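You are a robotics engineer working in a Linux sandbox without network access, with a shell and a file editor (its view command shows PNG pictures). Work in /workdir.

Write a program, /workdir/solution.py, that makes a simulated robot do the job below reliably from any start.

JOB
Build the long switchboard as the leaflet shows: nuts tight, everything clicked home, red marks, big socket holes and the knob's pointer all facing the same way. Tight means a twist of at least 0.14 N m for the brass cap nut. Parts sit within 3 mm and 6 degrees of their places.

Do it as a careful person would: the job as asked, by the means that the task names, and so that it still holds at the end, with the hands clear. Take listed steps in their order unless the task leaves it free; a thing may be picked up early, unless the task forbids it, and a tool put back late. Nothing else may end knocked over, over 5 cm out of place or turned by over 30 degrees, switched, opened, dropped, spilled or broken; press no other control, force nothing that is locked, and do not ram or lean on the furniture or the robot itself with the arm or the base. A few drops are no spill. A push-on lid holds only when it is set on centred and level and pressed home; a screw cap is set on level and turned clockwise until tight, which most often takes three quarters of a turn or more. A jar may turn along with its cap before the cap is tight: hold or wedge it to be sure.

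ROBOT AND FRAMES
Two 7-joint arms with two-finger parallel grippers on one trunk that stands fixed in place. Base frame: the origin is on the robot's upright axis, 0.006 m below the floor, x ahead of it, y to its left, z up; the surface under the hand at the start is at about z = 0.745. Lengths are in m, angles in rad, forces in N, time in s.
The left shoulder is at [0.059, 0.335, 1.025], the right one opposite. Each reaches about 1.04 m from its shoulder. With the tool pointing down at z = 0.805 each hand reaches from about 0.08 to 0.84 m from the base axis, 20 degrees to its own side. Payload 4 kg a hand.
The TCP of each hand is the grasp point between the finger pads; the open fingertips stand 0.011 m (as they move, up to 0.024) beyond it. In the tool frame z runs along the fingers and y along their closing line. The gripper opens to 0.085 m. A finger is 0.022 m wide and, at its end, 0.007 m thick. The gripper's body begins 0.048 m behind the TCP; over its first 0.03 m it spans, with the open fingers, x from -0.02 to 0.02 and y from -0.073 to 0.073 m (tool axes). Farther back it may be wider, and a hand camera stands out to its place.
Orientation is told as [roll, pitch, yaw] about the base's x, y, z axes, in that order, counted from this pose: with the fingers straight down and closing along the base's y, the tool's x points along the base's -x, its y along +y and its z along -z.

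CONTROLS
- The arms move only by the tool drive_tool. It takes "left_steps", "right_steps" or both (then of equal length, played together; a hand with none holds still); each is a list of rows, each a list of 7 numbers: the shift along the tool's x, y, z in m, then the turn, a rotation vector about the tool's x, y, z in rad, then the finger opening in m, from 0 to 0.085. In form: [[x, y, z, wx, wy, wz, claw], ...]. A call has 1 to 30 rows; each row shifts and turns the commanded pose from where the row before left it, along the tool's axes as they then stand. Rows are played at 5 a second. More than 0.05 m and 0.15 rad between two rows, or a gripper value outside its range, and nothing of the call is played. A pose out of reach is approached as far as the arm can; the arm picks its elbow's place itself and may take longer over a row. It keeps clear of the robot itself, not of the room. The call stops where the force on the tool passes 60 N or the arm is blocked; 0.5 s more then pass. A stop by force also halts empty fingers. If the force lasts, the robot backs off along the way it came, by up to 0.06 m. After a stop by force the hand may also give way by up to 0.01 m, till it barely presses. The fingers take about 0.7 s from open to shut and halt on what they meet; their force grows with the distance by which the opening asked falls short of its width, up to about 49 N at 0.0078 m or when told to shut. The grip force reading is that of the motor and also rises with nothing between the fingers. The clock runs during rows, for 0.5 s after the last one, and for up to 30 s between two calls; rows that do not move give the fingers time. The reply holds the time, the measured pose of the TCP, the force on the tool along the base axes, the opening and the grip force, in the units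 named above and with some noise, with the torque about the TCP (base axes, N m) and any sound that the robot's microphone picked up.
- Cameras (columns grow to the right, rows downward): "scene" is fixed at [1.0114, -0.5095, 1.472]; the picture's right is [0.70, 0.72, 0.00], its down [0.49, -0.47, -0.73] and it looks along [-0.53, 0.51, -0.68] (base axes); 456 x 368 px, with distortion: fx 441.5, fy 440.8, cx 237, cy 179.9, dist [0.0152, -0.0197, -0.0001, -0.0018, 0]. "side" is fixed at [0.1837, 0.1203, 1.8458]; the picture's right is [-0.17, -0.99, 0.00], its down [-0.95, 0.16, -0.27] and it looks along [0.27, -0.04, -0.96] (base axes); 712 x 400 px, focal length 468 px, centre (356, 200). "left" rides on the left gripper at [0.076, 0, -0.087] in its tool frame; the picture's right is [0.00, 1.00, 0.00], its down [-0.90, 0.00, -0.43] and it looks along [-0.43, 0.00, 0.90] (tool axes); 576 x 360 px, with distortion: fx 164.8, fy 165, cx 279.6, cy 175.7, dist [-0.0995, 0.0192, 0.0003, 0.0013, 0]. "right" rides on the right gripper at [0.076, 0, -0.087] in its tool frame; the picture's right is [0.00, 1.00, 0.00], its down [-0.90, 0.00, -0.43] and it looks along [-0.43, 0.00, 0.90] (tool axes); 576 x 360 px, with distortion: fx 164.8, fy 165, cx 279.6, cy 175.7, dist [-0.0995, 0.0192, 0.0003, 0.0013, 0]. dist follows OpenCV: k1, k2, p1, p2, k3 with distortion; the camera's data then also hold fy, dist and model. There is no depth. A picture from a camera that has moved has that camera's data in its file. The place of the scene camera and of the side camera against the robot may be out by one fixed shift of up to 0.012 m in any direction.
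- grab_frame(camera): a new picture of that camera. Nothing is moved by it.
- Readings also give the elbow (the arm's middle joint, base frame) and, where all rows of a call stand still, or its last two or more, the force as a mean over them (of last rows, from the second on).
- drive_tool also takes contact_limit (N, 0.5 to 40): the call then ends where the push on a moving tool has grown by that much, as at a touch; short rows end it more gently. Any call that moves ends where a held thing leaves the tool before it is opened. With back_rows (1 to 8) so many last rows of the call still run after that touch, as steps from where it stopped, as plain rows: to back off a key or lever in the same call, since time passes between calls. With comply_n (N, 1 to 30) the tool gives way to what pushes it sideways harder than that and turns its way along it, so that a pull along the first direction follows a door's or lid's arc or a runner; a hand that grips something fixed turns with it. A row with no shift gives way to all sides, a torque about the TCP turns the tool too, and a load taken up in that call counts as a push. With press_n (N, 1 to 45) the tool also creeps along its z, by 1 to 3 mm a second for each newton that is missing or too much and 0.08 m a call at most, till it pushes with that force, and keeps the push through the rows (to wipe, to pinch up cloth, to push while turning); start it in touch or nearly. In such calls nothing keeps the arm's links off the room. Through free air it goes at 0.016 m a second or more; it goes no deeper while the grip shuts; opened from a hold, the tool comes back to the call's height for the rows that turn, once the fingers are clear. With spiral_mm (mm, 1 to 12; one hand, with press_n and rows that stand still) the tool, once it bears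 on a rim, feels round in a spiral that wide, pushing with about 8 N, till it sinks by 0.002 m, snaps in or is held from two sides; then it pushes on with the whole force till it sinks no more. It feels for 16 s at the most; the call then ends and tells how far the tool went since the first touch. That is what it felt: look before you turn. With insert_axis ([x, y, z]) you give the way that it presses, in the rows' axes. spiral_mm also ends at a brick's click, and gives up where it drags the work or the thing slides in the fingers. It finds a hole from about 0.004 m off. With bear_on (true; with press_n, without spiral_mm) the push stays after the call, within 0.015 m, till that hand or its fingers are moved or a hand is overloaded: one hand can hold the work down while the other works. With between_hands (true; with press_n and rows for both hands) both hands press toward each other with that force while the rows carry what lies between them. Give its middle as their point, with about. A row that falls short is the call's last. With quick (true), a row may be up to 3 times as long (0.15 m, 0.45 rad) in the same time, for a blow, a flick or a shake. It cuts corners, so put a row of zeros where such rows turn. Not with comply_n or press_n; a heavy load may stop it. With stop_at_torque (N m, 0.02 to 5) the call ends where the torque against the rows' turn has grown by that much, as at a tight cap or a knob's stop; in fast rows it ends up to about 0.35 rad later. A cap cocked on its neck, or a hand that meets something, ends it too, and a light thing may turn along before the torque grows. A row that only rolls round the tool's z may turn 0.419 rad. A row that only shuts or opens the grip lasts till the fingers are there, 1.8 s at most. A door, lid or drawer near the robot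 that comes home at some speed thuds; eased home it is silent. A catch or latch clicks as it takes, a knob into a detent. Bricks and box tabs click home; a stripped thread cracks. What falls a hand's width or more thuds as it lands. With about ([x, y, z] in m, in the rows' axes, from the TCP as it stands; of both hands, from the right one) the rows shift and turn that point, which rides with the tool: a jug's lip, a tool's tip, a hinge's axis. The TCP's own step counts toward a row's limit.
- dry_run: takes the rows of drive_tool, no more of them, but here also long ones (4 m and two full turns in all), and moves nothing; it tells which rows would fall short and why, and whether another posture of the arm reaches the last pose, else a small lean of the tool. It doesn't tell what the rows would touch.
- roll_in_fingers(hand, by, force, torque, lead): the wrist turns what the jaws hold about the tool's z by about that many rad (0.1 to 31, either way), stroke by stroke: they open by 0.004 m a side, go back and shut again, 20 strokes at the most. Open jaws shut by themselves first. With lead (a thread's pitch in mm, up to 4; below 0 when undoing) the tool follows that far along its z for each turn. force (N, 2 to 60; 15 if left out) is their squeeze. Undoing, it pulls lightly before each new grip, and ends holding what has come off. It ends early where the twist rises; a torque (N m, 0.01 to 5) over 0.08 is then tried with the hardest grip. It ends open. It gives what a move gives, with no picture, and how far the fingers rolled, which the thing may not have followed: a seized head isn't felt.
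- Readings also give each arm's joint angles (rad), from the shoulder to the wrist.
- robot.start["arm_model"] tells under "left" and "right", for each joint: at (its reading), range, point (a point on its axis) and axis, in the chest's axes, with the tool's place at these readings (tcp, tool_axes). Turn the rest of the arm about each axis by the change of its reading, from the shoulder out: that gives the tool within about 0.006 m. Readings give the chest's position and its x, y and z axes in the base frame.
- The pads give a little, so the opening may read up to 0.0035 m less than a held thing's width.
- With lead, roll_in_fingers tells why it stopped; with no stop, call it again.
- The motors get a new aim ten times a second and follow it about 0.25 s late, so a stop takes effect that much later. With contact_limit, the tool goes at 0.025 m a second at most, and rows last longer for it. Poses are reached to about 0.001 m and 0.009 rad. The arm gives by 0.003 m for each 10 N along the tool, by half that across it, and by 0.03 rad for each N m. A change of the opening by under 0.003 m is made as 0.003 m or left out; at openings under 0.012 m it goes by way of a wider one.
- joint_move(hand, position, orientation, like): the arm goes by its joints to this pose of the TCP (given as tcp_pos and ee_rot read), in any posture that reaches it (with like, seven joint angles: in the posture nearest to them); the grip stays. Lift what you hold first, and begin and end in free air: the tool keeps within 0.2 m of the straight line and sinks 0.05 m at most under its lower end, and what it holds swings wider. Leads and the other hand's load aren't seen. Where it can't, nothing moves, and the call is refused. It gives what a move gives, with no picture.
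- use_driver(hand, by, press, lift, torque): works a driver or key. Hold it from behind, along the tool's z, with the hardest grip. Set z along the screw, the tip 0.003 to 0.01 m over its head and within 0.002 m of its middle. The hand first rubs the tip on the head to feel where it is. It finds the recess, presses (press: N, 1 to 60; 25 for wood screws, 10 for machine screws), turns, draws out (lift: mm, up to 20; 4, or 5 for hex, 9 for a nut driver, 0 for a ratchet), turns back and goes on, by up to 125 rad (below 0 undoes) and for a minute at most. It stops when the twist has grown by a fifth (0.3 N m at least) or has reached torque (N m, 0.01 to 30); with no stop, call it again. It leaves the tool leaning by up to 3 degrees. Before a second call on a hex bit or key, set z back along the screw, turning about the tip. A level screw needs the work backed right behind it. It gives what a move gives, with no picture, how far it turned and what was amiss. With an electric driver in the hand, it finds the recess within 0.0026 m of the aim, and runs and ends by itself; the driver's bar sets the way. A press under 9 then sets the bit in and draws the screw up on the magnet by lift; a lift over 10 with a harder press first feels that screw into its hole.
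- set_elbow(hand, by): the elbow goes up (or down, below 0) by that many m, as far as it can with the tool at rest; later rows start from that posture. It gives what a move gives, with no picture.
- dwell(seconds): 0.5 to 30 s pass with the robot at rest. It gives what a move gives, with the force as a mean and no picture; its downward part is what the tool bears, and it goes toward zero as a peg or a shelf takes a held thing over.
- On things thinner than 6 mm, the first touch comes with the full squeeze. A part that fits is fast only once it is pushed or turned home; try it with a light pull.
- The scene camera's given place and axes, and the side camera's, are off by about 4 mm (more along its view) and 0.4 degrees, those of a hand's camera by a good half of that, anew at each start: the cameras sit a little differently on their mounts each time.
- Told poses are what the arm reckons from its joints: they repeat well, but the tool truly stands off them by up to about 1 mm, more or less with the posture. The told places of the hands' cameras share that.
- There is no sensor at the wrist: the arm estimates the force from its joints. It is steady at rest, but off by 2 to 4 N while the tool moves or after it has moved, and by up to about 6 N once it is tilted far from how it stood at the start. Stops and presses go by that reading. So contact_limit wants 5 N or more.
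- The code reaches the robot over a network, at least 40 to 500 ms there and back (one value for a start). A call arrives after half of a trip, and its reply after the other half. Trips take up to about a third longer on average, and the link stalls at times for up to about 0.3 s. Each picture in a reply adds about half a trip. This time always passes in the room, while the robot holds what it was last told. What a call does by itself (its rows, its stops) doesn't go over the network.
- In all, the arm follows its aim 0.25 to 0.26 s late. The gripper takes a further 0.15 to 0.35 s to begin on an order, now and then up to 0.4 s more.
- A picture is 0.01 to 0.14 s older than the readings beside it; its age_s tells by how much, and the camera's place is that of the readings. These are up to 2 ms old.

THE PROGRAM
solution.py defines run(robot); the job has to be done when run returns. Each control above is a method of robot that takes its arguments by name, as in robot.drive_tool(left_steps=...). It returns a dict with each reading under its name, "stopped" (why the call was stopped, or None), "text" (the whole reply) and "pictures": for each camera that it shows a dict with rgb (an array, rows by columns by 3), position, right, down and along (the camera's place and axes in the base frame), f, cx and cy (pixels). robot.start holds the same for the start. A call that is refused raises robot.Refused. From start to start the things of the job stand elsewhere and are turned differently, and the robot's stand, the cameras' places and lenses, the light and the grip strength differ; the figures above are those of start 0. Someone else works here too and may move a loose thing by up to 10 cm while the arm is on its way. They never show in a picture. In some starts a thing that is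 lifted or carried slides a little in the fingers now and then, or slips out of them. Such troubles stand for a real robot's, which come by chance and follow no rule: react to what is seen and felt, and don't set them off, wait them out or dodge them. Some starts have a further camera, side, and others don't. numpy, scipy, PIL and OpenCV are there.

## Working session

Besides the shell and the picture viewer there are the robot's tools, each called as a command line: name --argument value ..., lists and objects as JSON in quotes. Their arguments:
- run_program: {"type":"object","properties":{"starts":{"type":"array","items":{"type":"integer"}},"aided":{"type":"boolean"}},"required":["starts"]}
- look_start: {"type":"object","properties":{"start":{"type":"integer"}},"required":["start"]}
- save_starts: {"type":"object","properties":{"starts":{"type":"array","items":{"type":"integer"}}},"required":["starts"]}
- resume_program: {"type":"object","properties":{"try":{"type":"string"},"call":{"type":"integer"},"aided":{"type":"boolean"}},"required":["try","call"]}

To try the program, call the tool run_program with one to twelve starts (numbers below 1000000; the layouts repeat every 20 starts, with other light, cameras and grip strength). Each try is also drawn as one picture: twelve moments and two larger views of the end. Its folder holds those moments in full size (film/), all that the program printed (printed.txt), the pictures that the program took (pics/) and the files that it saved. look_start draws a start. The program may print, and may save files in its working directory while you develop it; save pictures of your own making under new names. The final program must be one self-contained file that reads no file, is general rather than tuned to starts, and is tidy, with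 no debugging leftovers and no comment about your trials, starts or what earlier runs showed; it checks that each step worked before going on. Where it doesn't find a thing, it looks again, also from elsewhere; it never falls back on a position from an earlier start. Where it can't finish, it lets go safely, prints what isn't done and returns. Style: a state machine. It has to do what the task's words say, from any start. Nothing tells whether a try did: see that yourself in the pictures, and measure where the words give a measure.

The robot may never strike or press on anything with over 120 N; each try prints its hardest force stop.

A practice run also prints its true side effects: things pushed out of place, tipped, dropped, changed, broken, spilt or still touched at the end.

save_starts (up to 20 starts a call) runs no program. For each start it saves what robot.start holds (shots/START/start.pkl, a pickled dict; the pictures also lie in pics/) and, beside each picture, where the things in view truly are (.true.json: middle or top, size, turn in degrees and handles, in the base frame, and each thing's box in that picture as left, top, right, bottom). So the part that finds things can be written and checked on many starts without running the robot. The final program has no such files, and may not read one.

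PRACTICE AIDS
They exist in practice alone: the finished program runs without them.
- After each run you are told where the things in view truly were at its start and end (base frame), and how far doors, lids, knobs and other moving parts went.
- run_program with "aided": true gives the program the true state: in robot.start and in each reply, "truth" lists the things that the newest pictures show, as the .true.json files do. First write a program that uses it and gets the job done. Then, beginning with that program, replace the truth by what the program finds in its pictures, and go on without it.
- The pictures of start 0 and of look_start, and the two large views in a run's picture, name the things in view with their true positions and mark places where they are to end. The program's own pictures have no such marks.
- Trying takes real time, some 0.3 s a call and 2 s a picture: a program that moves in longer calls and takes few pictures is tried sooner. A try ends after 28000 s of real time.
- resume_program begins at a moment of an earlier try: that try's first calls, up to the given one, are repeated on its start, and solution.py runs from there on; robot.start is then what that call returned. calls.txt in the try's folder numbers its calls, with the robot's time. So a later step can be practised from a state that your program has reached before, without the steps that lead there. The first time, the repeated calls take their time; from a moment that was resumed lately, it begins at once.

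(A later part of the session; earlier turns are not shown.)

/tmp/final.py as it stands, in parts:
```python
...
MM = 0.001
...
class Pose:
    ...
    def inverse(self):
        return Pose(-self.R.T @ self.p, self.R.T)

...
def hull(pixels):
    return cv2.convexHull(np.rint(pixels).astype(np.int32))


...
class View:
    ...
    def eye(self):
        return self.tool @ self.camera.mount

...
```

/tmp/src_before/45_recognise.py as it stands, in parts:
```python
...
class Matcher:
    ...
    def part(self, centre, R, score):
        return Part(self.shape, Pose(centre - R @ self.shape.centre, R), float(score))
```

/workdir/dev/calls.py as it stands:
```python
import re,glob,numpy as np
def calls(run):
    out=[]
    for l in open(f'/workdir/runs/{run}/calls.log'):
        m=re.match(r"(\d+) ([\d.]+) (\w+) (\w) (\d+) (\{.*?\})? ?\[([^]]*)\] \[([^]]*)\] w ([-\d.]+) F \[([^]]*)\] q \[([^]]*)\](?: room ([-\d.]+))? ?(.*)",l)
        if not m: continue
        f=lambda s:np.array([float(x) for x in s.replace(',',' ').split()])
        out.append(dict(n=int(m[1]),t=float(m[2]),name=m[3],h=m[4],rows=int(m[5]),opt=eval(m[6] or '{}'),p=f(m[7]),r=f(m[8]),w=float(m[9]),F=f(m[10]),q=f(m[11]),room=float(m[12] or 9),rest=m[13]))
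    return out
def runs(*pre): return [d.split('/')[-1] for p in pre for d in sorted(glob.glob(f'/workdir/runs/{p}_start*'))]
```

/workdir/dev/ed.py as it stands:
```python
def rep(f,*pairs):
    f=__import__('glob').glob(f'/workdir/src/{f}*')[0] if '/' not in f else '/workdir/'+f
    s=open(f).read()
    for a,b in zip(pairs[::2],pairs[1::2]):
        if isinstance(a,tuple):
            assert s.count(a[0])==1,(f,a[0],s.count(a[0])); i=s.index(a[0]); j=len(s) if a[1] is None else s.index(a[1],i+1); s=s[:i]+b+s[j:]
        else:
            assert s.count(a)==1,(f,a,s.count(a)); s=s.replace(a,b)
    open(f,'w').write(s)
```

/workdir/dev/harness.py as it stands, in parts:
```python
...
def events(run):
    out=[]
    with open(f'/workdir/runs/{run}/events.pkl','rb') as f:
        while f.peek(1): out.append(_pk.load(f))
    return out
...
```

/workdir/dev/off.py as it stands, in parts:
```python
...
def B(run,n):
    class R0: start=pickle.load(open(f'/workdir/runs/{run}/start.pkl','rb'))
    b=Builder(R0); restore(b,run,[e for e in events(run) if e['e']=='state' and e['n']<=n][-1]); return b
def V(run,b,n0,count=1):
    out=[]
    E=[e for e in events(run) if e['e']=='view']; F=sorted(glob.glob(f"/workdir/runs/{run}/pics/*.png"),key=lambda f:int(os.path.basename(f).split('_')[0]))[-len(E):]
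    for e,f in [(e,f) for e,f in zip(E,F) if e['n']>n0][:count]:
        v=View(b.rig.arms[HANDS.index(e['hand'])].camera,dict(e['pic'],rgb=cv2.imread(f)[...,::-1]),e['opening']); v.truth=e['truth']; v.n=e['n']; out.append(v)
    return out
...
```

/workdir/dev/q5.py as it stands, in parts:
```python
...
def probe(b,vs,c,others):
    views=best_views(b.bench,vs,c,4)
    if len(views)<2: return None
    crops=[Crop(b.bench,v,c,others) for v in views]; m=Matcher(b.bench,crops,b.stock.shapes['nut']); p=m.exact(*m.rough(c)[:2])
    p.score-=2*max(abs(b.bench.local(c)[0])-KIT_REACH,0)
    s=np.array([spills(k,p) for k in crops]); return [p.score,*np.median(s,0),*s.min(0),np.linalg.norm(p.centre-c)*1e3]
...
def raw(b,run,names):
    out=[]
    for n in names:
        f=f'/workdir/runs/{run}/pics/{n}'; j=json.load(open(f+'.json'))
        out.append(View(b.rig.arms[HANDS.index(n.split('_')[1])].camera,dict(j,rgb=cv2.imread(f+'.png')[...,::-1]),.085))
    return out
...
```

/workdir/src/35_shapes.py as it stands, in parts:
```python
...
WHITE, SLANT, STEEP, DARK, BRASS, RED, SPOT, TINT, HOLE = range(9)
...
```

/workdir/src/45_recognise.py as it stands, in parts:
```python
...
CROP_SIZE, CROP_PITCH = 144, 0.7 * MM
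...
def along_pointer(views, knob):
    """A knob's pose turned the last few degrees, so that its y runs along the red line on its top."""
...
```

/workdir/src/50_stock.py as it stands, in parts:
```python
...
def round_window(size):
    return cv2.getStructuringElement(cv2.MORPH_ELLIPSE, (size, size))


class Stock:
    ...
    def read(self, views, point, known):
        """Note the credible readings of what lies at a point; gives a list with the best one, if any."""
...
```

```bash
cd /workdir/dev && python - <<'E'
from ed import rep
rep('45', '''        for other in others:
            corners = self.eye.inverse(other.corners)
            cv2.fillConvexPoly(free, hull(corners[:, :2] * self.focal / corners[:, 2:] + CROP_SIZE / 2), 0)
''', '''        for other in others:
            cv2.fillConvexPoly(free, self.silhouette(other), 0)
''', '''    def pixels(self, p, R, points):
        placed =''', '''    def silhouette(self, part):
        corners = self.eye.inverse(part.corners)
        return hull(corners[:, :2] * self.focal / corners[:, 2:] + CROP_SIZE / 2)

    def gold_beyond(self, nut):
        """Over how many square mm the golden patch runs on outside a supposed nut, as that of a yellow plug does."""
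        golden = np.uint8(self.paints[BRASS * CROP_SIZE:][:CROP_SIZE] > 0.8)
        inside = cv2.fillConvexPoly(0 * golden, self.silhouette(nut), 1)
        labels, _ = ndimage.label(cv2.morphologyEx(golden, cv2.MORPH_OPEN, round_window(7)))
        joined = np.isin(labels, labels[inside > 0]) & (labels > 0)
        return np.sum(joined & (cv2.dilate(inside, round_window(9)) == 0)) * (CROP_PITCH / MM) ** 2

    def pixels(self, p, R, points):
        placed =''')
rep('50', '''            if part.kind == "knob":
                part.pose = along_pointer(views, part)
''', '''            if part.kind == "nut":
                part.score -= min(np.median([crop.gold_beyond(part) for crop in crops]), 110)
            elif part.kind == "knob":
                part.pose = along_pointer(views, part)
''')
E
cat > q6.py <<'E'
from q5 import *
PL={17:(.559,-.594,.749),6:(.622,-.459,.75),4:(.514,-.493,.746),0:(.559,.517,.75),2:(.5,.49,.747),9:(.432,.613,.741),15:(.611,-.53,.741),5:(.555,.583,.754),1:(.558,.57,.747),12:(.554,-.467,.754)}
b=B('044_start217',150)
for row in ((230,233,237),(264,267,271),(290,296,300)):
    print('217 plug',[(p.kind,int(p.score)) for p in b.stock.read(raw(b,'043_start217',[f'{n}_right' for n in row]),np.array([.559,-.594,.749]),b.stock.loose)],end='; ')
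for run in [r for a in ('023','025','028','044') for r in runs(a)]:
    s=int(run.split('start')[1])%20
    if s not in PL: continue
    E=[e for e in events(run) if e['e']=='state']; e,nx=[(e,n) for e,n in zip(E,E[1:]) if e['state']=='SURVEY'][0]
    b=B(run,nx['n']); vs=V(run,b,e['n'],18); c=np.array(PL[s]); r=probe(b,vs,c,[])
    print(run,r and (int(r[0]),int(r[2])),[(p.kind,int(p.score)) for p in b.stock.read(vs,c,b.stock.loose)],end='; ')
E
python q6.py; echo; timeout 450 python r11.py 025 044 028 | cut -c1-150
```

```text
217 plug []; 217 plug []; 217 plug []; 023_start20 (220, 209) []; 023_start26 (148, 96) []; 023_start32 (99, 130) []; 023_start35 (246, 87) []; 023_start37 (212, 158) []; 023_start5 (141, 173) []; 025_start41 (128, 68) []; 025_start45 (139, 399) []; 025_start49 (189, 241) []; 025_start55 (253, 75) [('nut', 177)]; 025_start57 (201, 131) []; 028_start1 (119, 122) []; 028_start12 (90, 42) []; 028_start2 (186, 172) []; 028_start6 (129, 48) []; 028_start9 (203, 258) []; 044_start217 (209, 189) []; 
025_start41 miss0 reads14 15s nuts [350, 276] extra [] []
025_start43 miss0 reads15 15s nuts [535, 429] extra [] []
025_start45 miss0 reads14 14s nuts [456, 337] extra [] []
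025_start47 miss0 reads14 14s nuts [441, 402] extra [] []
025_start48 miss0 reads15 15s nuts [395, 404] extra [] []
025_start49 miss0 reads14 14s nuts [436, 406] extra [] []
025_start50 miss0 reads14 14s nuts [508, 416] extra [] []
025_start53 miss0 reads14 14s nuts [372, 263] extra [] []
025_start54 miss0 reads14 14s nuts [381, 387] extra [] ['switch t70@[-228. -227.]->switch t38 d3']
025_start55 miss0 reads14 14s nuts [499, 354] extra [] []
025_start57 miss0 reads14 13s nuts [343, 414] extra [] []
025_start59 miss0 reads14 14s nuts [410, 410] extra [] []
044_start217 miss0 reads14 12s nuts [415, 202] extra [] []
028_start1 miss0 reads14 14s nuts [424, 373] extra [] []
028_start11 miss0 reads16 15s nuts [413, 393] extra [] []
028_start12 miss0 reads15 14s nuts [451, 491] extra [] []
028_start2 miss0 reads14 14s nuts [451, 462] extra [] []
028_start3 miss0 reads16 15s nuts [486, 359] extra [] []
028_start6 miss0 reads15 14s nuts [396, 335] extra [] []
028_start8 miss0 reads15 14s nuts [411, 403] extra [] ['lamp t5@[-316.  -70.]->switch t0 d70']
028_start9 miss0 reads14 13s nuts [441, 431] extra [] []
```

```bash
cd /workdir && cat src/*.py > solution.py && awk 'length>120' solution.py | wc -l && wc -l solution.py && python -c "import ast;ast.parse(open('solution.py').read());print('ok')" && diff /tmp/solution_v3.py solution.py; cp solution.py /tmp/solution_v4.py
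```

```text
0
2371 solution.py
ok
1157,1158c1157
<             corners = self.eye.inverse(other.corners)
<             cv2.fillConvexPoly(free, hull(corners[:, :2] * self.focal / corners[:, 2:] + CROP_SIZE / 2), 0)
---
>             cv2.fillConvexPoly(free, self.silhouette(other), 0)
1175a1175,1186
>     def silhouette(self, part):
>         corners = self.eye.inverse(part.corners)
>         return hull(corners[:, :2] * self.focal / corners[:, 2:] + CROP_SIZE / 2)
> 
>     def gold_beyond(self, nut):
>         """Over how many square mm the golden patch runs on outside a supposed nut, as that of a yellow plug does."""
>         golden = np.uint8(self.paints[BRASS * CROP_SIZE:][:CROP_SIZE] > 0.8)
>         inside = cv2.fillConvexPoly(0 * golden, self.silhouette(nut), 1)
>         labels, _ = ndimage.label(cv2.morphologyEx(golden, cv2.MORPH_OPEN, round_window(7)))
>         joined = np.isin(labels, labels[inside > 0]) & (labels > 0)
>         return np.sum(joined & (cv2.dilate(inside, round_window(9)) == 0)) * (CROP_PITCH / MM) ** 2
> 
1446c1457,1459
<             if part.kind == "knob":
---
>             if part.kind == "nut":
>                 part.score -= min(np.median([crop.gold_beyond(part) for crop in crops]), 110)
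>             elif part.kind == "knob":
```

run_program --starts '[230,231,232,233,234,235,236,237,238,239]' --aided false

```text
start 230: the program ran to its end; ended at 1805 s after 994 calls; force stops 0; side effects: none; picture: runs/045_start230/film.png
truly, at the start (base frame, m): long cover plate middle [0.609, 0.005, 0.761], turned -84.0 degrees; brass cap nut middle [0.614, -0.32, 0.753], turned -50.0 degrees; brass cap nut middle [0.543, -0.364, 0.741], turned -165.0 degrees; clip-in socket middle [0.739, -0.21, 0.758], turned -84.0 degrees; clip-in socket middle [0.841, -0.346, 0.745], turned 35.0 degrees; clip-in switch middle [0.772, 0.363, 0.754], turned 95.0 degrees; clip-in switch middle [0.683, 0.364, 0.759], turned 99.0 degrees; clip-in switch middle [0.775, 0.225, 0.746], turned -158.0 degrees; clip-in switch middle [0.692, 0.271, 0.759], turned -105.0 degrees; clip-in switch middle [0.581, 0.327, 0.759], turned -41.0 degrees; fuse holder middle [0.671, 0.472, 0.745], turned -11.0 degrees; pilot lamp module middle [0.754, 0.445, 0.746], turned 76.0 degrees; fan speed module middle [0.753, -0.36, 0.764], turned -84.0 degrees; fuse carrier middle [0.515, -0.009, 0.741], turned 158.0 degrees; fan speed knob middle [0.653, -0.399, 0.754], turned 71.0 degrees; switchboard kit board middle [0.657, 0.009, 0.749], turned -84.0 degrees
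truly, at the end (base frame, m): long cover plate middle [0.718, 0.015, 0.792], turned -84.0 degrees; brass cap nut middle [0.733, -0.145, 0.8], turned -122.0 degrees; brass cap nut middle [0.701, 0.174, 0.8], turned 83.0 degrees; clip-in socket middle [0.714, 0.049, 0.788], turned -84.0 degrees; clip-in socket middle [0.723, -0.04, 0.788], turned -85.0 degrees; clip-in switch middle [0.726, -0.073, 0.789], turned -84.0 degrees; clip-in switch middle [0.709, 0.104, 0.789], turned -85.0 degrees; clip-in switch middle [0.718, 0.015, 0.789], turned -84.0 degrees; clip-in switch middle [0.72, -0.007, 0.789], turned -84.0 degrees; clip-in switch middle [0.711, 0.082, 0.789], turned -84.0 degrees; fuse holder middle [0.704, 0.148, 0.788], turned -84.0 degrees; pilot lamp module middle [0.706, 0.126, 0.789], turned -84.0 degrees; fan speed module middle [0.73, -0.106, 0.794], turned -84.0 degrees; fuse carrier middle [0.704, 0.148, 0.798], turned -84.0 degrees; fan speed knob middle [0.73, -0.106, 0.807], turned -84.0 degrees; yellow link plug middle [0.673, 0.569, 0.739], turned 137.0 degrees
The switchboard is built.

start 231: the program ran to its end; ended at 249 s after 169 calls; force stops 0; side effects: none; picture: runs/045_start231/film.png
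truly, at the start (base frame, m): long cover plate middle [0.579, 0.08, 0.767], turned -86.0 degrees; brass cap nut middle [0.764, -0.179, 0.759], turned 160.0 degrees; brass cap nut middle [0.657, -0.217, 0.759], turned -179.0 degrees; clip-in socket middle [0.701, -0.139, 0.765], turned -86.0 degrees; clip-in socket middle [0.545, -0.305, 0.763], turned 29.0 degrees; clip-in switch middle [0.662, 0.466, 0.766], turned -86.0 degrees; clip-in switch middle [0.669, 0.313, 0.766], turned -25.0 degrees; clip-in switch middle [0.666, 0.392, 0.766], turned 98.0 degrees; clip-in switch middle [0.751, 0.451, 0.75], turned 30.0 degrees; clip-in switch middle [0.496, 0.228, 0.764], turned 24.0 degrees; fuse holder middle [0.46, 0.433, 0.751], turned 53.0 degrees; pilot lamp module middle [0.538, 0.526, 0.753], turned 2.0 degrees; fan speed module middle [0.626, -0.301, 0.769], turned 39.0 degrees; fuse carrier middle [0.513, -0.049, 0.759], turned 134.0 degrees; fan speed knob middle [0.615, -0.186, 0.76], turned -175.0 degrees; switchboard kit board middle [0.627, 0.083, 0.755], turned -86.0 degrees
truly, at the end (base frame, m): long cover plate middle [0.756, 0.092, 0.759], turned -86.0 degrees; brass cap nut middle [0.764, -0.179, 0.759], turned 160.0 degrees; brass cap nut middle [0.657, -0.217, 0.759], turned -179.0 degrees; clip-in socket middle [0.701, -0.139, 0.765], turned -86.0 degrees; clip-in socket middle [0.545, -0.305, 0.763], turned 29.0 degrees; clip-in switch middle [0.662, 0.466, 0.766], turned -86.0 degrees; clip-in switch middle [0.669, 0.313, 0.766], turned -25.0 degrees; clip-in switch middle [0.666, 0.392, 0.766], turned 98.0 degrees; clip-in switch middle [0.751, 0.451, 0.75], turned 30.0 degrees; clip-in switch middle [0.496, 0.228, 0.764], turned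 24.0 degrees; fuse holder middle [0.46, 0.433, 0.751], turned 53.0 degrees; pilot lamp module middle [0.538, 0.526, 0.753], turned 2.0 degrees; fan speed module middle [0.626, -0.301, 0.769], turned 39.0 degrees; fuse carrier middle [0.513, -0.049, 0.759], turned 135.0 degrees; fan speed knob middle [0.615, -0.186, 0.76], turned -175.0 degrees; yellow link plug middle [0.721, 0.658, 0.746], turned 127.0 degrees
plate at +0 mm, INSERT: it slipped out of the fingers
plate at +0 mm, LOCATE: the plate is not in sight
plate at +0 mm, LOCATE: the plate is not in sight
plate at +0 mm, LOCATE: the plate is not in sight
plate at +0 mm, LOCATE: the plate is not in sight
plate at +0 mm, LOCATE: the plate is not in sight
plate at +0 mm, LOCATE: the plate is not in sight
plate at +0 mm, LOCATE: the plate is not in sight
Not done: plate at +0 mm, nut at +163 mm, nut at -163 mm, socket at -34 mm, socket at +56 mm, switch at -90 mm, switch at -68 mm, switch at +0 mm, switch at +22 mm, switch at +90 mm, holder at -135 mm, lamp at -112 mm, fan at +124 mm, knob at +124 mm, carrier at -135 mm.

start 232: the program ran to its end; ended at 1690 s after 879 calls; force stops 0; side effects: none; picture: runs/045_start232/film.png
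truly, at the start (base frame, m): long cover plate middle [0.448, 0.068, 0.775], turned -91.0 degrees; brass cap nut middle [0.345, -0.298, 0.757], turned -81.0 degrees; brass cap nut middle [0.344, -0.175, 0.755], turned -70.0 degrees; clip-in socket middle [0.55, -0.159, 0.772], turned -91.0 degrees; clip-in socket middle [0.393, -0.235, 0.77], turned -95.0 degrees; clip-in switch middle [0.57, 0.439, 0.772], turned 12.0 degrees; clip-in switch middle [0.646, 0.426, 0.76], turned -74.0 degrees; clip-in switch middle [0.561, 0.338, 0.774], turned -91.0 degrees; clip-in switch middle [0.65, 0.345, 0.76], turned -21.0 degrees; clip-in switch middle [0.351, 0.305, 0.758], turned 66.0 degrees; fuse holder middle [0.557, 0.515, 0.759], turned 80.0 degrees; pilot lamp module middle [0.422, 0.383, 0.772], turned -10.0 degrees; fan speed module middle [0.63, -0.29, 0.77], turned 1.0 degrees; fuse carrier middle [0.543, -0.375, 0.755], turned -40.0 degrees; fan speed knob middle [0.437, -0.312, 0.768], turned 152.0 degrees; long varnished back box middle [0.555, 0.066, 0.789], turned -91.0 degrees
truly, at the end (base frame, m): long cover plate middle [0.555, 0.065, 0.806], turned -91.0 degrees; brass cap nut middle [0.558, 0.224, 0.814], turned -108.0 degrees; brass cap nut middle [0.551, -0.093, 0.814], turned 108.0 degrees; clip-in socket middle [0.554, 0.01, 0.802], turned -91.0 degrees; clip-in socket middle [0.556, 0.098, 0.802], turned -91.0 degrees; clip-in switch middle [0.555, 0.043, 0.803], turned -91.0 degrees; clip-in switch middle [0.557, 0.131, 0.803], turned -91.0 degrees; clip-in switch middle [0.555, 0.065, 0.803], turned -91.0 degrees; clip-in switch middle [0.557, 0.153, 0.803], turned -92.0 degrees; clip-in switch middle [0.554, -0.023, 0.803], turned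 -91.0 degrees; fuse holder middle [0.558, 0.197, 0.802], turned -91.0 degrees; pilot lamp module middle [0.558, 0.175, 0.803], turned -91.0 degrees; fan speed module middle [0.553, -0.056, 0.808], turned -91.0 degrees; fuse carrier middle [0.558, 0.197, 0.812], turned 89.0 degrees; fan speed knob middle [0.553, -0.056, 0.82], turned -89.0 degrees; yellow link plug middle [0.554, -0.467, 0.754], turned 67.0 degrees
The switchboard is built.

start 233: the program ran to its end; ended at 1501 s after 776 calls; force stops 0; side effects: none; picture: runs/045_start233/film.png
truly, at the start (base frame, m): long cover plate middle [0.468, -0.116, 0.775], turned -97.0 degrees; brass cap nut middle [0.624, -0.455, 0.757], turned 12.0 degrees; brass cap nut middle [0.48, -0.394, 0.767], turned 67.0 degrees; clip-in socket middle [0.547, -0.349, 0.772], turned -97.0 degrees; clip-in socket middle [0.328, -0.478, 0.759], turned 77.0 degrees; clip-in switch middle [0.716, 0.224, 0.76], turned -93.0 degrees; clip-in switch middle [0.611, 0.19, 0.774], turned 83.0 degrees; clip-in switch middle [0.605, 0.138, 0.774], turned -97.0 degrees; clip-in switch middle [0.677, 0.06, 0.76], turned 12.0 degrees; clip-in switch middle [0.56, 0.313, 0.76], turned -82.0 degrees; fuse holder middle [0.459, 0.334, 0.759], turned -61.0 degrees; pilot lamp module middle [0.397, 0.128, 0.758], turned 17.0 degrees; fan speed module middle [0.621, -0.397, 0.765], turned -98.0 degrees; fuse carrier middle [0.351, -0.204, 0.756], turned -28.0 degrees; fan speed knob middle [0.434, -0.486, 0.768], turned 111.0 degrees; long varnished back box middle [0.573, -0.129, 0.789], turned -97.0 degrees
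truly, at the end (base frame, m): long cover plate middle [0.573, -0.129, 0.805], turned -96.0 degrees; brass cap nut middle [0.591, 0.027, 0.813], turned 135.0 degrees; brass cap nut middle [0.555, -0.285, 0.813], turned -40.0 degrees; clip-in socket middle [0.567, -0.183, 0.801], turned -96.0 degrees; clip-in socket middle [0.577, -0.097, 0.801], turned -97.0 degrees; clip-in switch middle [0.563, -0.216, 0.803], turned -96.0 degrees; clip-in switch middle [0.573, -0.129, 0.803], turned -96.0 degrees; clip-in switch middle [0.58, -0.065, 0.803], turned -96.0 degrees; clip-in switch middle [0.571, -0.151, 0.803], turned -96.0 degrees; clip-in switch middle [0.583, -0.043, 0.803], turned -96.0 degrees; fuse holder middle [0.588, 0.0, 0.801], turned -96.0 degrees; pilot lamp module middle [0.585, -0.021, 0.803], turned 83.0 degrees; fan speed module middle [0.56, -0.248, 0.808], turned -96.0 degrees; fuse carrier middle [0.588, 0.0, 0.811], turned -96.0 degrees; fan speed knob middle [0.56, -0.248, 0.82], turned -97.0 degrees; yellow link plug middle [0.481, -0.658, 0.754], turned 34.0 degrees
The switchboard is built.

start 234: the program ran to its end; ended at 3027 s after 1669 calls; force stops 0; side effects: none; picture: runs/045_start234/film.png
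truly, at the start (base frame, m): long cover plate middle [0.357, 0.071, 0.763], turned -86.0 degrees; brass cap nut middle [0.291, -0.229, 0.744], turned -134.0 degrees; brass cap nut middle [0.428, -0.288, 0.755], turned -109.0 degrees; clip-in socket middle [0.478, -0.144, 0.76], turned -86.0 degrees; clip-in socket middle [0.34, -0.338, 0.758], turned 161.0 degrees; clip-in switch middle [0.555, 0.37, 0.748], turned 2.0 degrees; clip-in switch middle [0.471, 0.454, 0.76], turned 7.0 degrees; clip-in switch middle [0.527, 0.478, 0.748], turned 125.0 degrees; clip-in switch middle [0.533, 0.165, 0.748], turned 167.0 degrees; clip-in switch middle [0.23, 0.283, 0.746], turned -166.0 degrees; fuse holder middle [0.292, 0.505, 0.747], turned -142.0 degrees; pilot lamp module middle [0.392, 0.543, 0.748], turned -10.0 degrees; fan speed module middle [0.548, -0.342, 0.757], turned 10.0 degrees; fuse carrier middle [0.28, -0.119, 0.749], turned -120.0 degrees; fan speed knob middle [0.481, -0.231, 0.756], turned -131.0 degrees; switchboard leaflet middle [0.673, 0.204, 0.872], turned -87.0 degrees
truly, at the end (base frame, m): long cover plate middle [0.462, 0.078, 0.793], turned -86.0 degrees; brass cap nut middle [0.452, 0.235, 0.801], turned -146.0 degrees; brass cap nut middle [0.474, -0.079, 0.801], turned -148.0 degrees; clip-in socket middle [0.46, 0.11, 0.79], turned -86.0 degrees; clip-in socket middle [0.411, -0.222, 0.758], turned -58.0 degrees; clip-in switch middle [0.469, -0.009, 0.791], turned -86.0 degrees; clip-in switch middle [0.458, 0.143, 0.791], turned -85.0 degrees; clip-in switch middle [0.456, 0.164, 0.791], turned -87.0 degrees; clip-in switch middle [0.462, 0.078, 0.791], turned -86.0 degrees; clip-in switch middle [0.464, 0.056, 0.791], turned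 -87.0 degrees; fuse holder middle [0.453, 0.208, 0.79], turned 94.0 degrees; pilot lamp module middle [0.455, 0.186, 0.791], turned -86.0 degrees; fan speed module middle [0.471, -0.042, 0.796], turned -86.0 degrees; fuse carrier middle [0.453, 0.208, 0.8], turned -86.0 degrees; fan speed knob middle [0.471, -0.042, 0.808], turned -86.0 degrees; yellow link plug middle [0.457, 0.619, 0.742], turned 97.0 degrees
nut at -163 mm, PICK: the fingers closed to 0 mm instead of 18 mm
socket at -34 mm, PICK: the fingers closed to 13 mm instead of 33 mm
socket at -34 mm, PICK: the fingers met something on their way in
socket at -34 mm, PICK: the fingers met something on their way in
socket at -34 mm, PICK: the fingers closed to 0 mm instead of 33 mm
switch at +90 mm, SET_DOWN: a pose was out of reach
switch at +90 mm, CHOOSE: there is no way to take it
Not done: socket at +56 mm.

start 235: the program ran to its end; ended at 1657 s after 921 calls; force stops 0; side effects: none; picture: runs/045_start235/film.png
truly, at the start (base frame, m): long cover plate middle [0.483, -0.044, 0.763], turned -93.0 degrees; brass cap nut middle [0.364, -0.347, 0.743], turned 1.0 degrees; brass cap nut middle [0.577, -0.353, 0.755], turned -73.0 degrees; clip-in socket middle [0.584, -0.283, 0.76], turned -93.0 degrees; clip-in socket middle [0.374, -0.409, 0.752], turned 90.0 degrees; clip-in switch middle [0.707, 0.279, 0.745], turned -20.0 degrees; clip-in switch middle [0.61, 0.289, 0.762], turned 87.0 degrees; clip-in switch middle [0.683, 0.208, 0.748], turned 175.0 degrees; clip-in switch middle [0.608, 0.229, 0.762], turned 66.0 degrees; clip-in switch middle [0.503, 0.24, 0.762], turned 149.0 degrees; fuse holder middle [0.437, 0.32, 0.758], turned -125.0 degrees; pilot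 lamp module middle [0.435, 0.236, 0.76], turned 23.0 degrees; fan speed module middle [0.641, -0.448, 0.765], turned 9.0 degrees; fuse carrier middle [0.554, -0.497, 0.743], turned 54.0 degrees; fan speed knob middle [0.663, -0.351, 0.744], turned 95.0 degrees; switchboard kit board middle [0.533, -0.047, 0.751], turned -93.0 degrees
truly, at the end (base frame, m): long cover plate middle [0.595, -0.05, 0.795], turned -93.0 degrees; brass cap nut middle [0.603, 0.115, 0.804], turned 49.0 degrees; brass cap nut middle [0.587, -0.215, 0.804], turned 96.0 degrees; clip-in socket middle [0.597, -0.016, 0.791], turned -93.0 degrees; clip-in socket middle [0.592, -0.107, 0.791], turned -93.0 degrees; clip-in switch middle [0.591, -0.142, 0.793], turned -93.0 degrees; clip-in switch middle [0.6, 0.041, 0.793], turned -93.0 degrees; clip-in switch middle [0.599, 0.018, 0.793], turned -92.0 degrees; clip-in switch middle [0.595, -0.05, 0.793], turned -93.0 degrees; clip-in switch middle [0.594, -0.073, 0.793], turned -93.0 degrees; fuse holder middle [0.602, 0.087, 0.791], turned 87.0 degrees; pilot lamp module middle [0.601, 0.064, 0.793], turned -93.0 degrees; fan speed module middle [0.589, -0.176, 0.798], turned -93.0 degrees; fuse carrier middle [0.602, 0.087, 0.802], turned -93.0 degrees; fan speed knob middle [0.589, -0.176, 0.811], turned -92.0 degrees; yellow link plug middle [0.589, -0.578, 0.741], turned 103.0 degrees
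fan at +124 mm, ALIGN: it slipped out of the fingers
The switchboard is built.

start 236: the program ran to its end; ended at 1526 s after 753 calls; force stops 0; side effects: none; picture: runs/045_start236/film.png
truly, at the start (base frame, m): long cover plate middle [0.394, -0.015, 0.772], turned -92.0 degrees; brass cap nut middle [0.317, -0.402, 0.764], turned 45.0 degrees; brass cap nut middle [0.454, -0.433, 0.753], turned 174.0 degrees; clip-in socket middle [0.492, -0.238, 0.769], turned -92.0 degrees; clip-in socket middle [0.42, -0.362, 0.768], turned -154.0 degrees; clip-in switch middle [0.599, 0.317, 0.758], turned -178.0 degrees; clip-in switch middle [0.509, 0.3, 0.771], turned 88.0 degrees; clip-in switch middle [0.507, 0.249, 0.771], turned -92.0 degrees; clip-in switch middle [0.548, 0.214, 0.77], turned -88.0 degrees; clip-in switch middle [0.37, 0.222, 0.77], turned -31.0 degrees; fuse holder middle [0.39, 0.447, 0.756], turned -36.0 degrees; pilot lamp module middle [0.465, 0.452, 0.758], turned -82.0 degrees; fan speed module middle [0.583, -0.281, 0.762], turned -66.0 degrees; fuse carrier middle [0.33, -0.225, 0.764], turned 115.0 degrees; fan speed knob middle [0.546, -0.405, 0.765], turned 33.0 degrees; long varnished back box middle [0.499, -0.018, 0.786], turned -92.0 degrees
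truly, at the end (base frame, m): long cover plate middle [0.5, -0.018, 0.802], turned -92.0 degrees; brass cap nut middle [0.505, 0.138, 0.81], turned -90.0 degrees; brass cap nut middle [0.494, -0.173, 0.81], turned 91.0 degrees; clip-in socket middle [0.498, -0.072, 0.799], turned -92.0 degrees; clip-in socket middle [0.501, 0.015, 0.799], turned -92.0 degrees; clip-in switch middle [0.503, 0.068, 0.8], turned -92.0 degrees; clip-in switch middle [0.5, -0.018, 0.8], turned -92.0 degrees; clip-in switch middle [0.502, 0.047, 0.8], turned -92.0 degrees; clip-in switch middle [0.499, -0.039, 0.8], turned -92.0 degrees; clip-in switch middle [0.497, -0.104, 0.8], turned -93.0 degrees; fuse holder middle [0.504, 0.111, 0.799], turned -92.0 degrees; pilot lamp module middle [0.504, 0.09, 0.8], turned 88.0 degrees; fan speed module middle [0.496, -0.136, 0.805], turned -92.0 degrees; fuse carrier middle [0.504, 0.111, 0.808], turned -92.0 degrees; fan speed knob middle [0.496, -0.136, 0.817], turned -91.0 degrees; yellow link plug middle [0.529, -0.494, 0.751], turned 60.0 degrees
switch at +90 mm, PICK: it slipped out of the fingers
The switchboard is built.

start 237: the program ran to its end; ended at 1652 s after 786 calls; force stops 0; side effects: none; picture: runs/045_start237/film.png
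truly, at the start (base frame, m): long cover plate middle [0.468, -0.098, 0.77], turned -94.0 degrees; brass cap nut middle [0.473, -0.519, 0.75], turned 110.0 degrees; brass cap nut middle [0.394, -0.409, 0.762], turned 53.0 degrees; clip-in socket middle [0.559, -0.328, 0.767], turned -94.0 degrees; clip-in socket middle [0.446, -0.335, 0.765], turned -29.0 degrees; clip-in switch middle [0.59, 0.131, 0.768], turned 52.0 degrees; clip-in switch middle [0.679, 0.261, 0.755], turned 120.0 degrees; clip-in switch middle [0.673, 0.186, 0.755], turned 41.0 degrees; clip-in switch middle [0.652, -0.102, 0.755], turned -149.0 degrees; clip-in switch middle [0.485, 0.328, 0.755], turned 81.0 degrees; fuse holder middle [0.405, 0.34, 0.753], turned -161.0 degrees; pilot lamp module middle [0.599, 0.333, 0.755], turned -63.0 degrees; fan speed module middle [0.55, -0.475, 0.773], turned -94.0 degrees; fuse carrier middle [0.586, -0.542, 0.75], turned 58.0 degrees; fan speed knob middle [0.655, -0.35, 0.751], turned -83.0 degrees; long varnished back box middle [0.574, -0.105, 0.784], turned -94.0 degrees
truly, at the end (base frame, m): long cover plate middle [0.573, -0.106, 0.8], turned -94.0 degrees; brass cap nut middle [0.584, 0.052, 0.808], turned 29.0 degrees; brass cap nut middle [0.563, -0.263, 0.808], turned -136.0 degrees; clip-in socket middle [0.576, -0.073, 0.797], turned -94.0 degrees; clip-in socket middle [0.57, -0.16, 0.797], turned -94.0 degrees; clip-in switch middle [0.568, -0.193, 0.798], turned -93.0 degrees; clip-in switch middle [0.573, -0.106, 0.798], turned -94.0 degrees; clip-in switch middle [0.578, -0.04, 0.798], turned -94.0 degrees; clip-in switch middle [0.572, -0.128, 0.798], turned -94.0 degrees; clip-in switch middle [0.579, -0.019, 0.798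], turned -94.0 degrees; fuse holder middle [0.582, 0.025, 0.797], turned -94.0 degrees; pilot lamp module middle [0.581, 0.003, 0.798], turned -94.0 degrees; fan speed module middle [0.566, -0.226, 0.803], turned -93.0 degrees; fuse carrier middle [0.582, 0.025, 0.807], turned 85.0 degrees; fan speed knob middle [0.566, -0.226, 0.815], turned -94.0 degrees; yellow link plug middle [0.559, -0.594, 0.749], turned 36.0 degrees
The switchboard is built.

start 238: the program ran to its end; ended at 1376 s after 743 calls; force stops 0; side effects: none; picture: runs/045_start238/film.png
truly, at the start (base frame, m): long cover plate middle [0.371, -0.024, 0.766], turned -89.0 degrees; brass cap nut middle [0.55, -0.272, 0.747], turned -4.0 degrees; brass cap nut middle [0.533, -0.32, 0.758], turned -77.0 degrees; clip-in socket middle [0.478, -0.242, 0.763], turned -89.0 degrees; clip-in socket middle [0.406, -0.419, 0.761], turned -35.0 degrees; clip-in switch middle [0.472, 0.346, 0.764], turned -89.0 degrees; clip-in switch middle [0.569, 0.329, 0.751], turned 73.0 degrees; clip-in switch middle [0.534, 0.256, 0.763], turned 85.0 degrees; clip-in switch middle [0.473, 0.192, 0.764], turned -89.0 degrees; clip-in switch middle [0.327, 0.28, 0.763], turned 86.0 degrees; fuse holder middle [0.464, 0.447, 0.75], turned 180.0 degrees; pilot lamp module middle [0.407, 0.431, 0.751], turned -148.0 degrees; fan speed module middle [0.574, -0.432, 0.756], turned -176.0 degrees; fuse carrier middle [0.304, -0.081, 0.758], turned -177.0 degrees; fan speed knob middle [0.52, -0.359, 0.759], turned 22.0 degrees; long varnished back box middle [0.476, -0.023, 0.779], turned -89.0 degrees
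truly, at the end (base frame, m): long cover plate middle [0.477, -0.022, 0.796], turned -89.0 degrees; brass cap nut middle [0.474, 0.133, 0.804], turned -74.0 degrees; brass cap nut middle [0.477, -0.178, 0.804], turned -112.0 degrees; clip-in socket middle [0.477, -0.076, 0.792], turned -89.0 degrees; clip-in socket middle [0.476, 0.01, 0.792], turned -90.0 degrees; clip-in switch middle [0.476, 0.043, 0.793], turned -89.0 degrees; clip-in switch middle [0.476, 0.064, 0.793], turned -90.0 degrees; clip-in switch middle [0.477, -0.043, 0.793], turned -90.0 degrees; clip-in switch middle [0.477, -0.022, 0.793], turned -90.0 degrees; clip-in switch middle [0.477, -0.108, 0.793], turned -89.0 degrees; fuse holder middle [0.475, 0.107, 0.792], turned 91.0 degrees; pilot lamp module middle [0.476, 0.086, 0.793], turned 91.0 degrees; fan speed module middle [0.478, -0.14, 0.798], turned -90.0 degrees; fuse carrier middle [0.475, 0.107, 0.802], turned 91.0 degrees; fan speed knob middle [0.478, -0.14, 0.81], turned -89.0 degrees; yellow link plug middle [0.512, 0.519, 0.745], turned 91.0 degrees
The switchboard is built.

start 239: the program ran to its end; ended at 1871 s after 1093 calls; force stops 0; side effects: none; picture: runs/045_start239/film.png
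truly, at the start (base frame, m): long cover plate middle [0.481, -0.033, 0.769], turned -86.0 degrees; brass cap nut middle [0.406, -0.29, 0.749], turned 14.0 degrees; brass cap nut middle [0.493, -0.408, 0.761], turned 98.0 degrees; clip-in socket middle [0.607, -0.253, 0.766], turned -86.0 degrees; clip-in socket middle [0.612, -0.328, 0.766], turned 94.0 degrees; clip-in switch middle [0.563, 0.278, 0.763], turned -174.0 degrees; clip-in switch middle [0.663, 0.311, 0.754], turned 36.0 degrees; clip-in switch middle [0.661, 0.177, 0.751], turned 4.0 degrees; clip-in switch middle [0.573, 0.199, 0.768], turned -86.0 degrees; clip-in switch middle [0.639, 0.438, 0.754], turned -121.0 degrees; fuse holder middle [0.374, 0.172, 0.759], turned 74.0 degrees; pilot lamp module middle [0.472, 0.423, 0.752], turned 94.0 degrees; fan speed module middle [0.695, -0.283, 0.765], turned -134.0 degrees; fuse carrier middle [0.416, -0.086, 0.761], turned -75.0 degrees; fan speed knob middle [0.495, -0.321, 0.762], turned -12.0 degrees; long varnished back box middle [0.59, -0.025, 0.783], turned -86.0 degrees
truly, at the end (base frame, m): long cover plate middle [0.591, -0.025, 0.8], turned -86.0 degrees; brass cap nut middle [0.579, 0.136, 0.809], turned 60.0 degrees; brass cap nut middle [0.602, -0.186, 0.809], turned 148.0 degrees; clip-in socket middle [0.588, 0.008, 0.797], turned -86.0 degrees; clip-in socket middle [0.595, -0.081, 0.797], turned -86.0 degrees; clip-in switch middle [0.592, -0.048, 0.798], turned -86.0 degrees; clip-in switch middle [0.584, 0.064, 0.798], turned -86.0 degrees; clip-in switch middle [0.591, -0.025, 0.798], turned -86.0 degrees; clip-in switch middle [0.586, 0.041, 0.798], turned -86.0 degrees; clip-in switch middle [0.597, -0.115, 0.798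], turned -86.0 degrees; fuse holder middle [0.581, 0.108, 0.797], turned 94.0 degrees; pilot lamp module middle [0.583, 0.086, 0.798], turned -85.0 degrees; fan speed module middle [0.6, -0.148, 0.803], turned -86.0 degrees; fuse carrier middle [0.581, 0.108, 0.807], turned -86.0 degrees; fan speed knob middle [0.6, -0.148, 0.816], turned -86.0 degrees; yellow link plug middle [0.543, 0.506, 0.747], turned 119.0 degrees
The switchboard is built.
```

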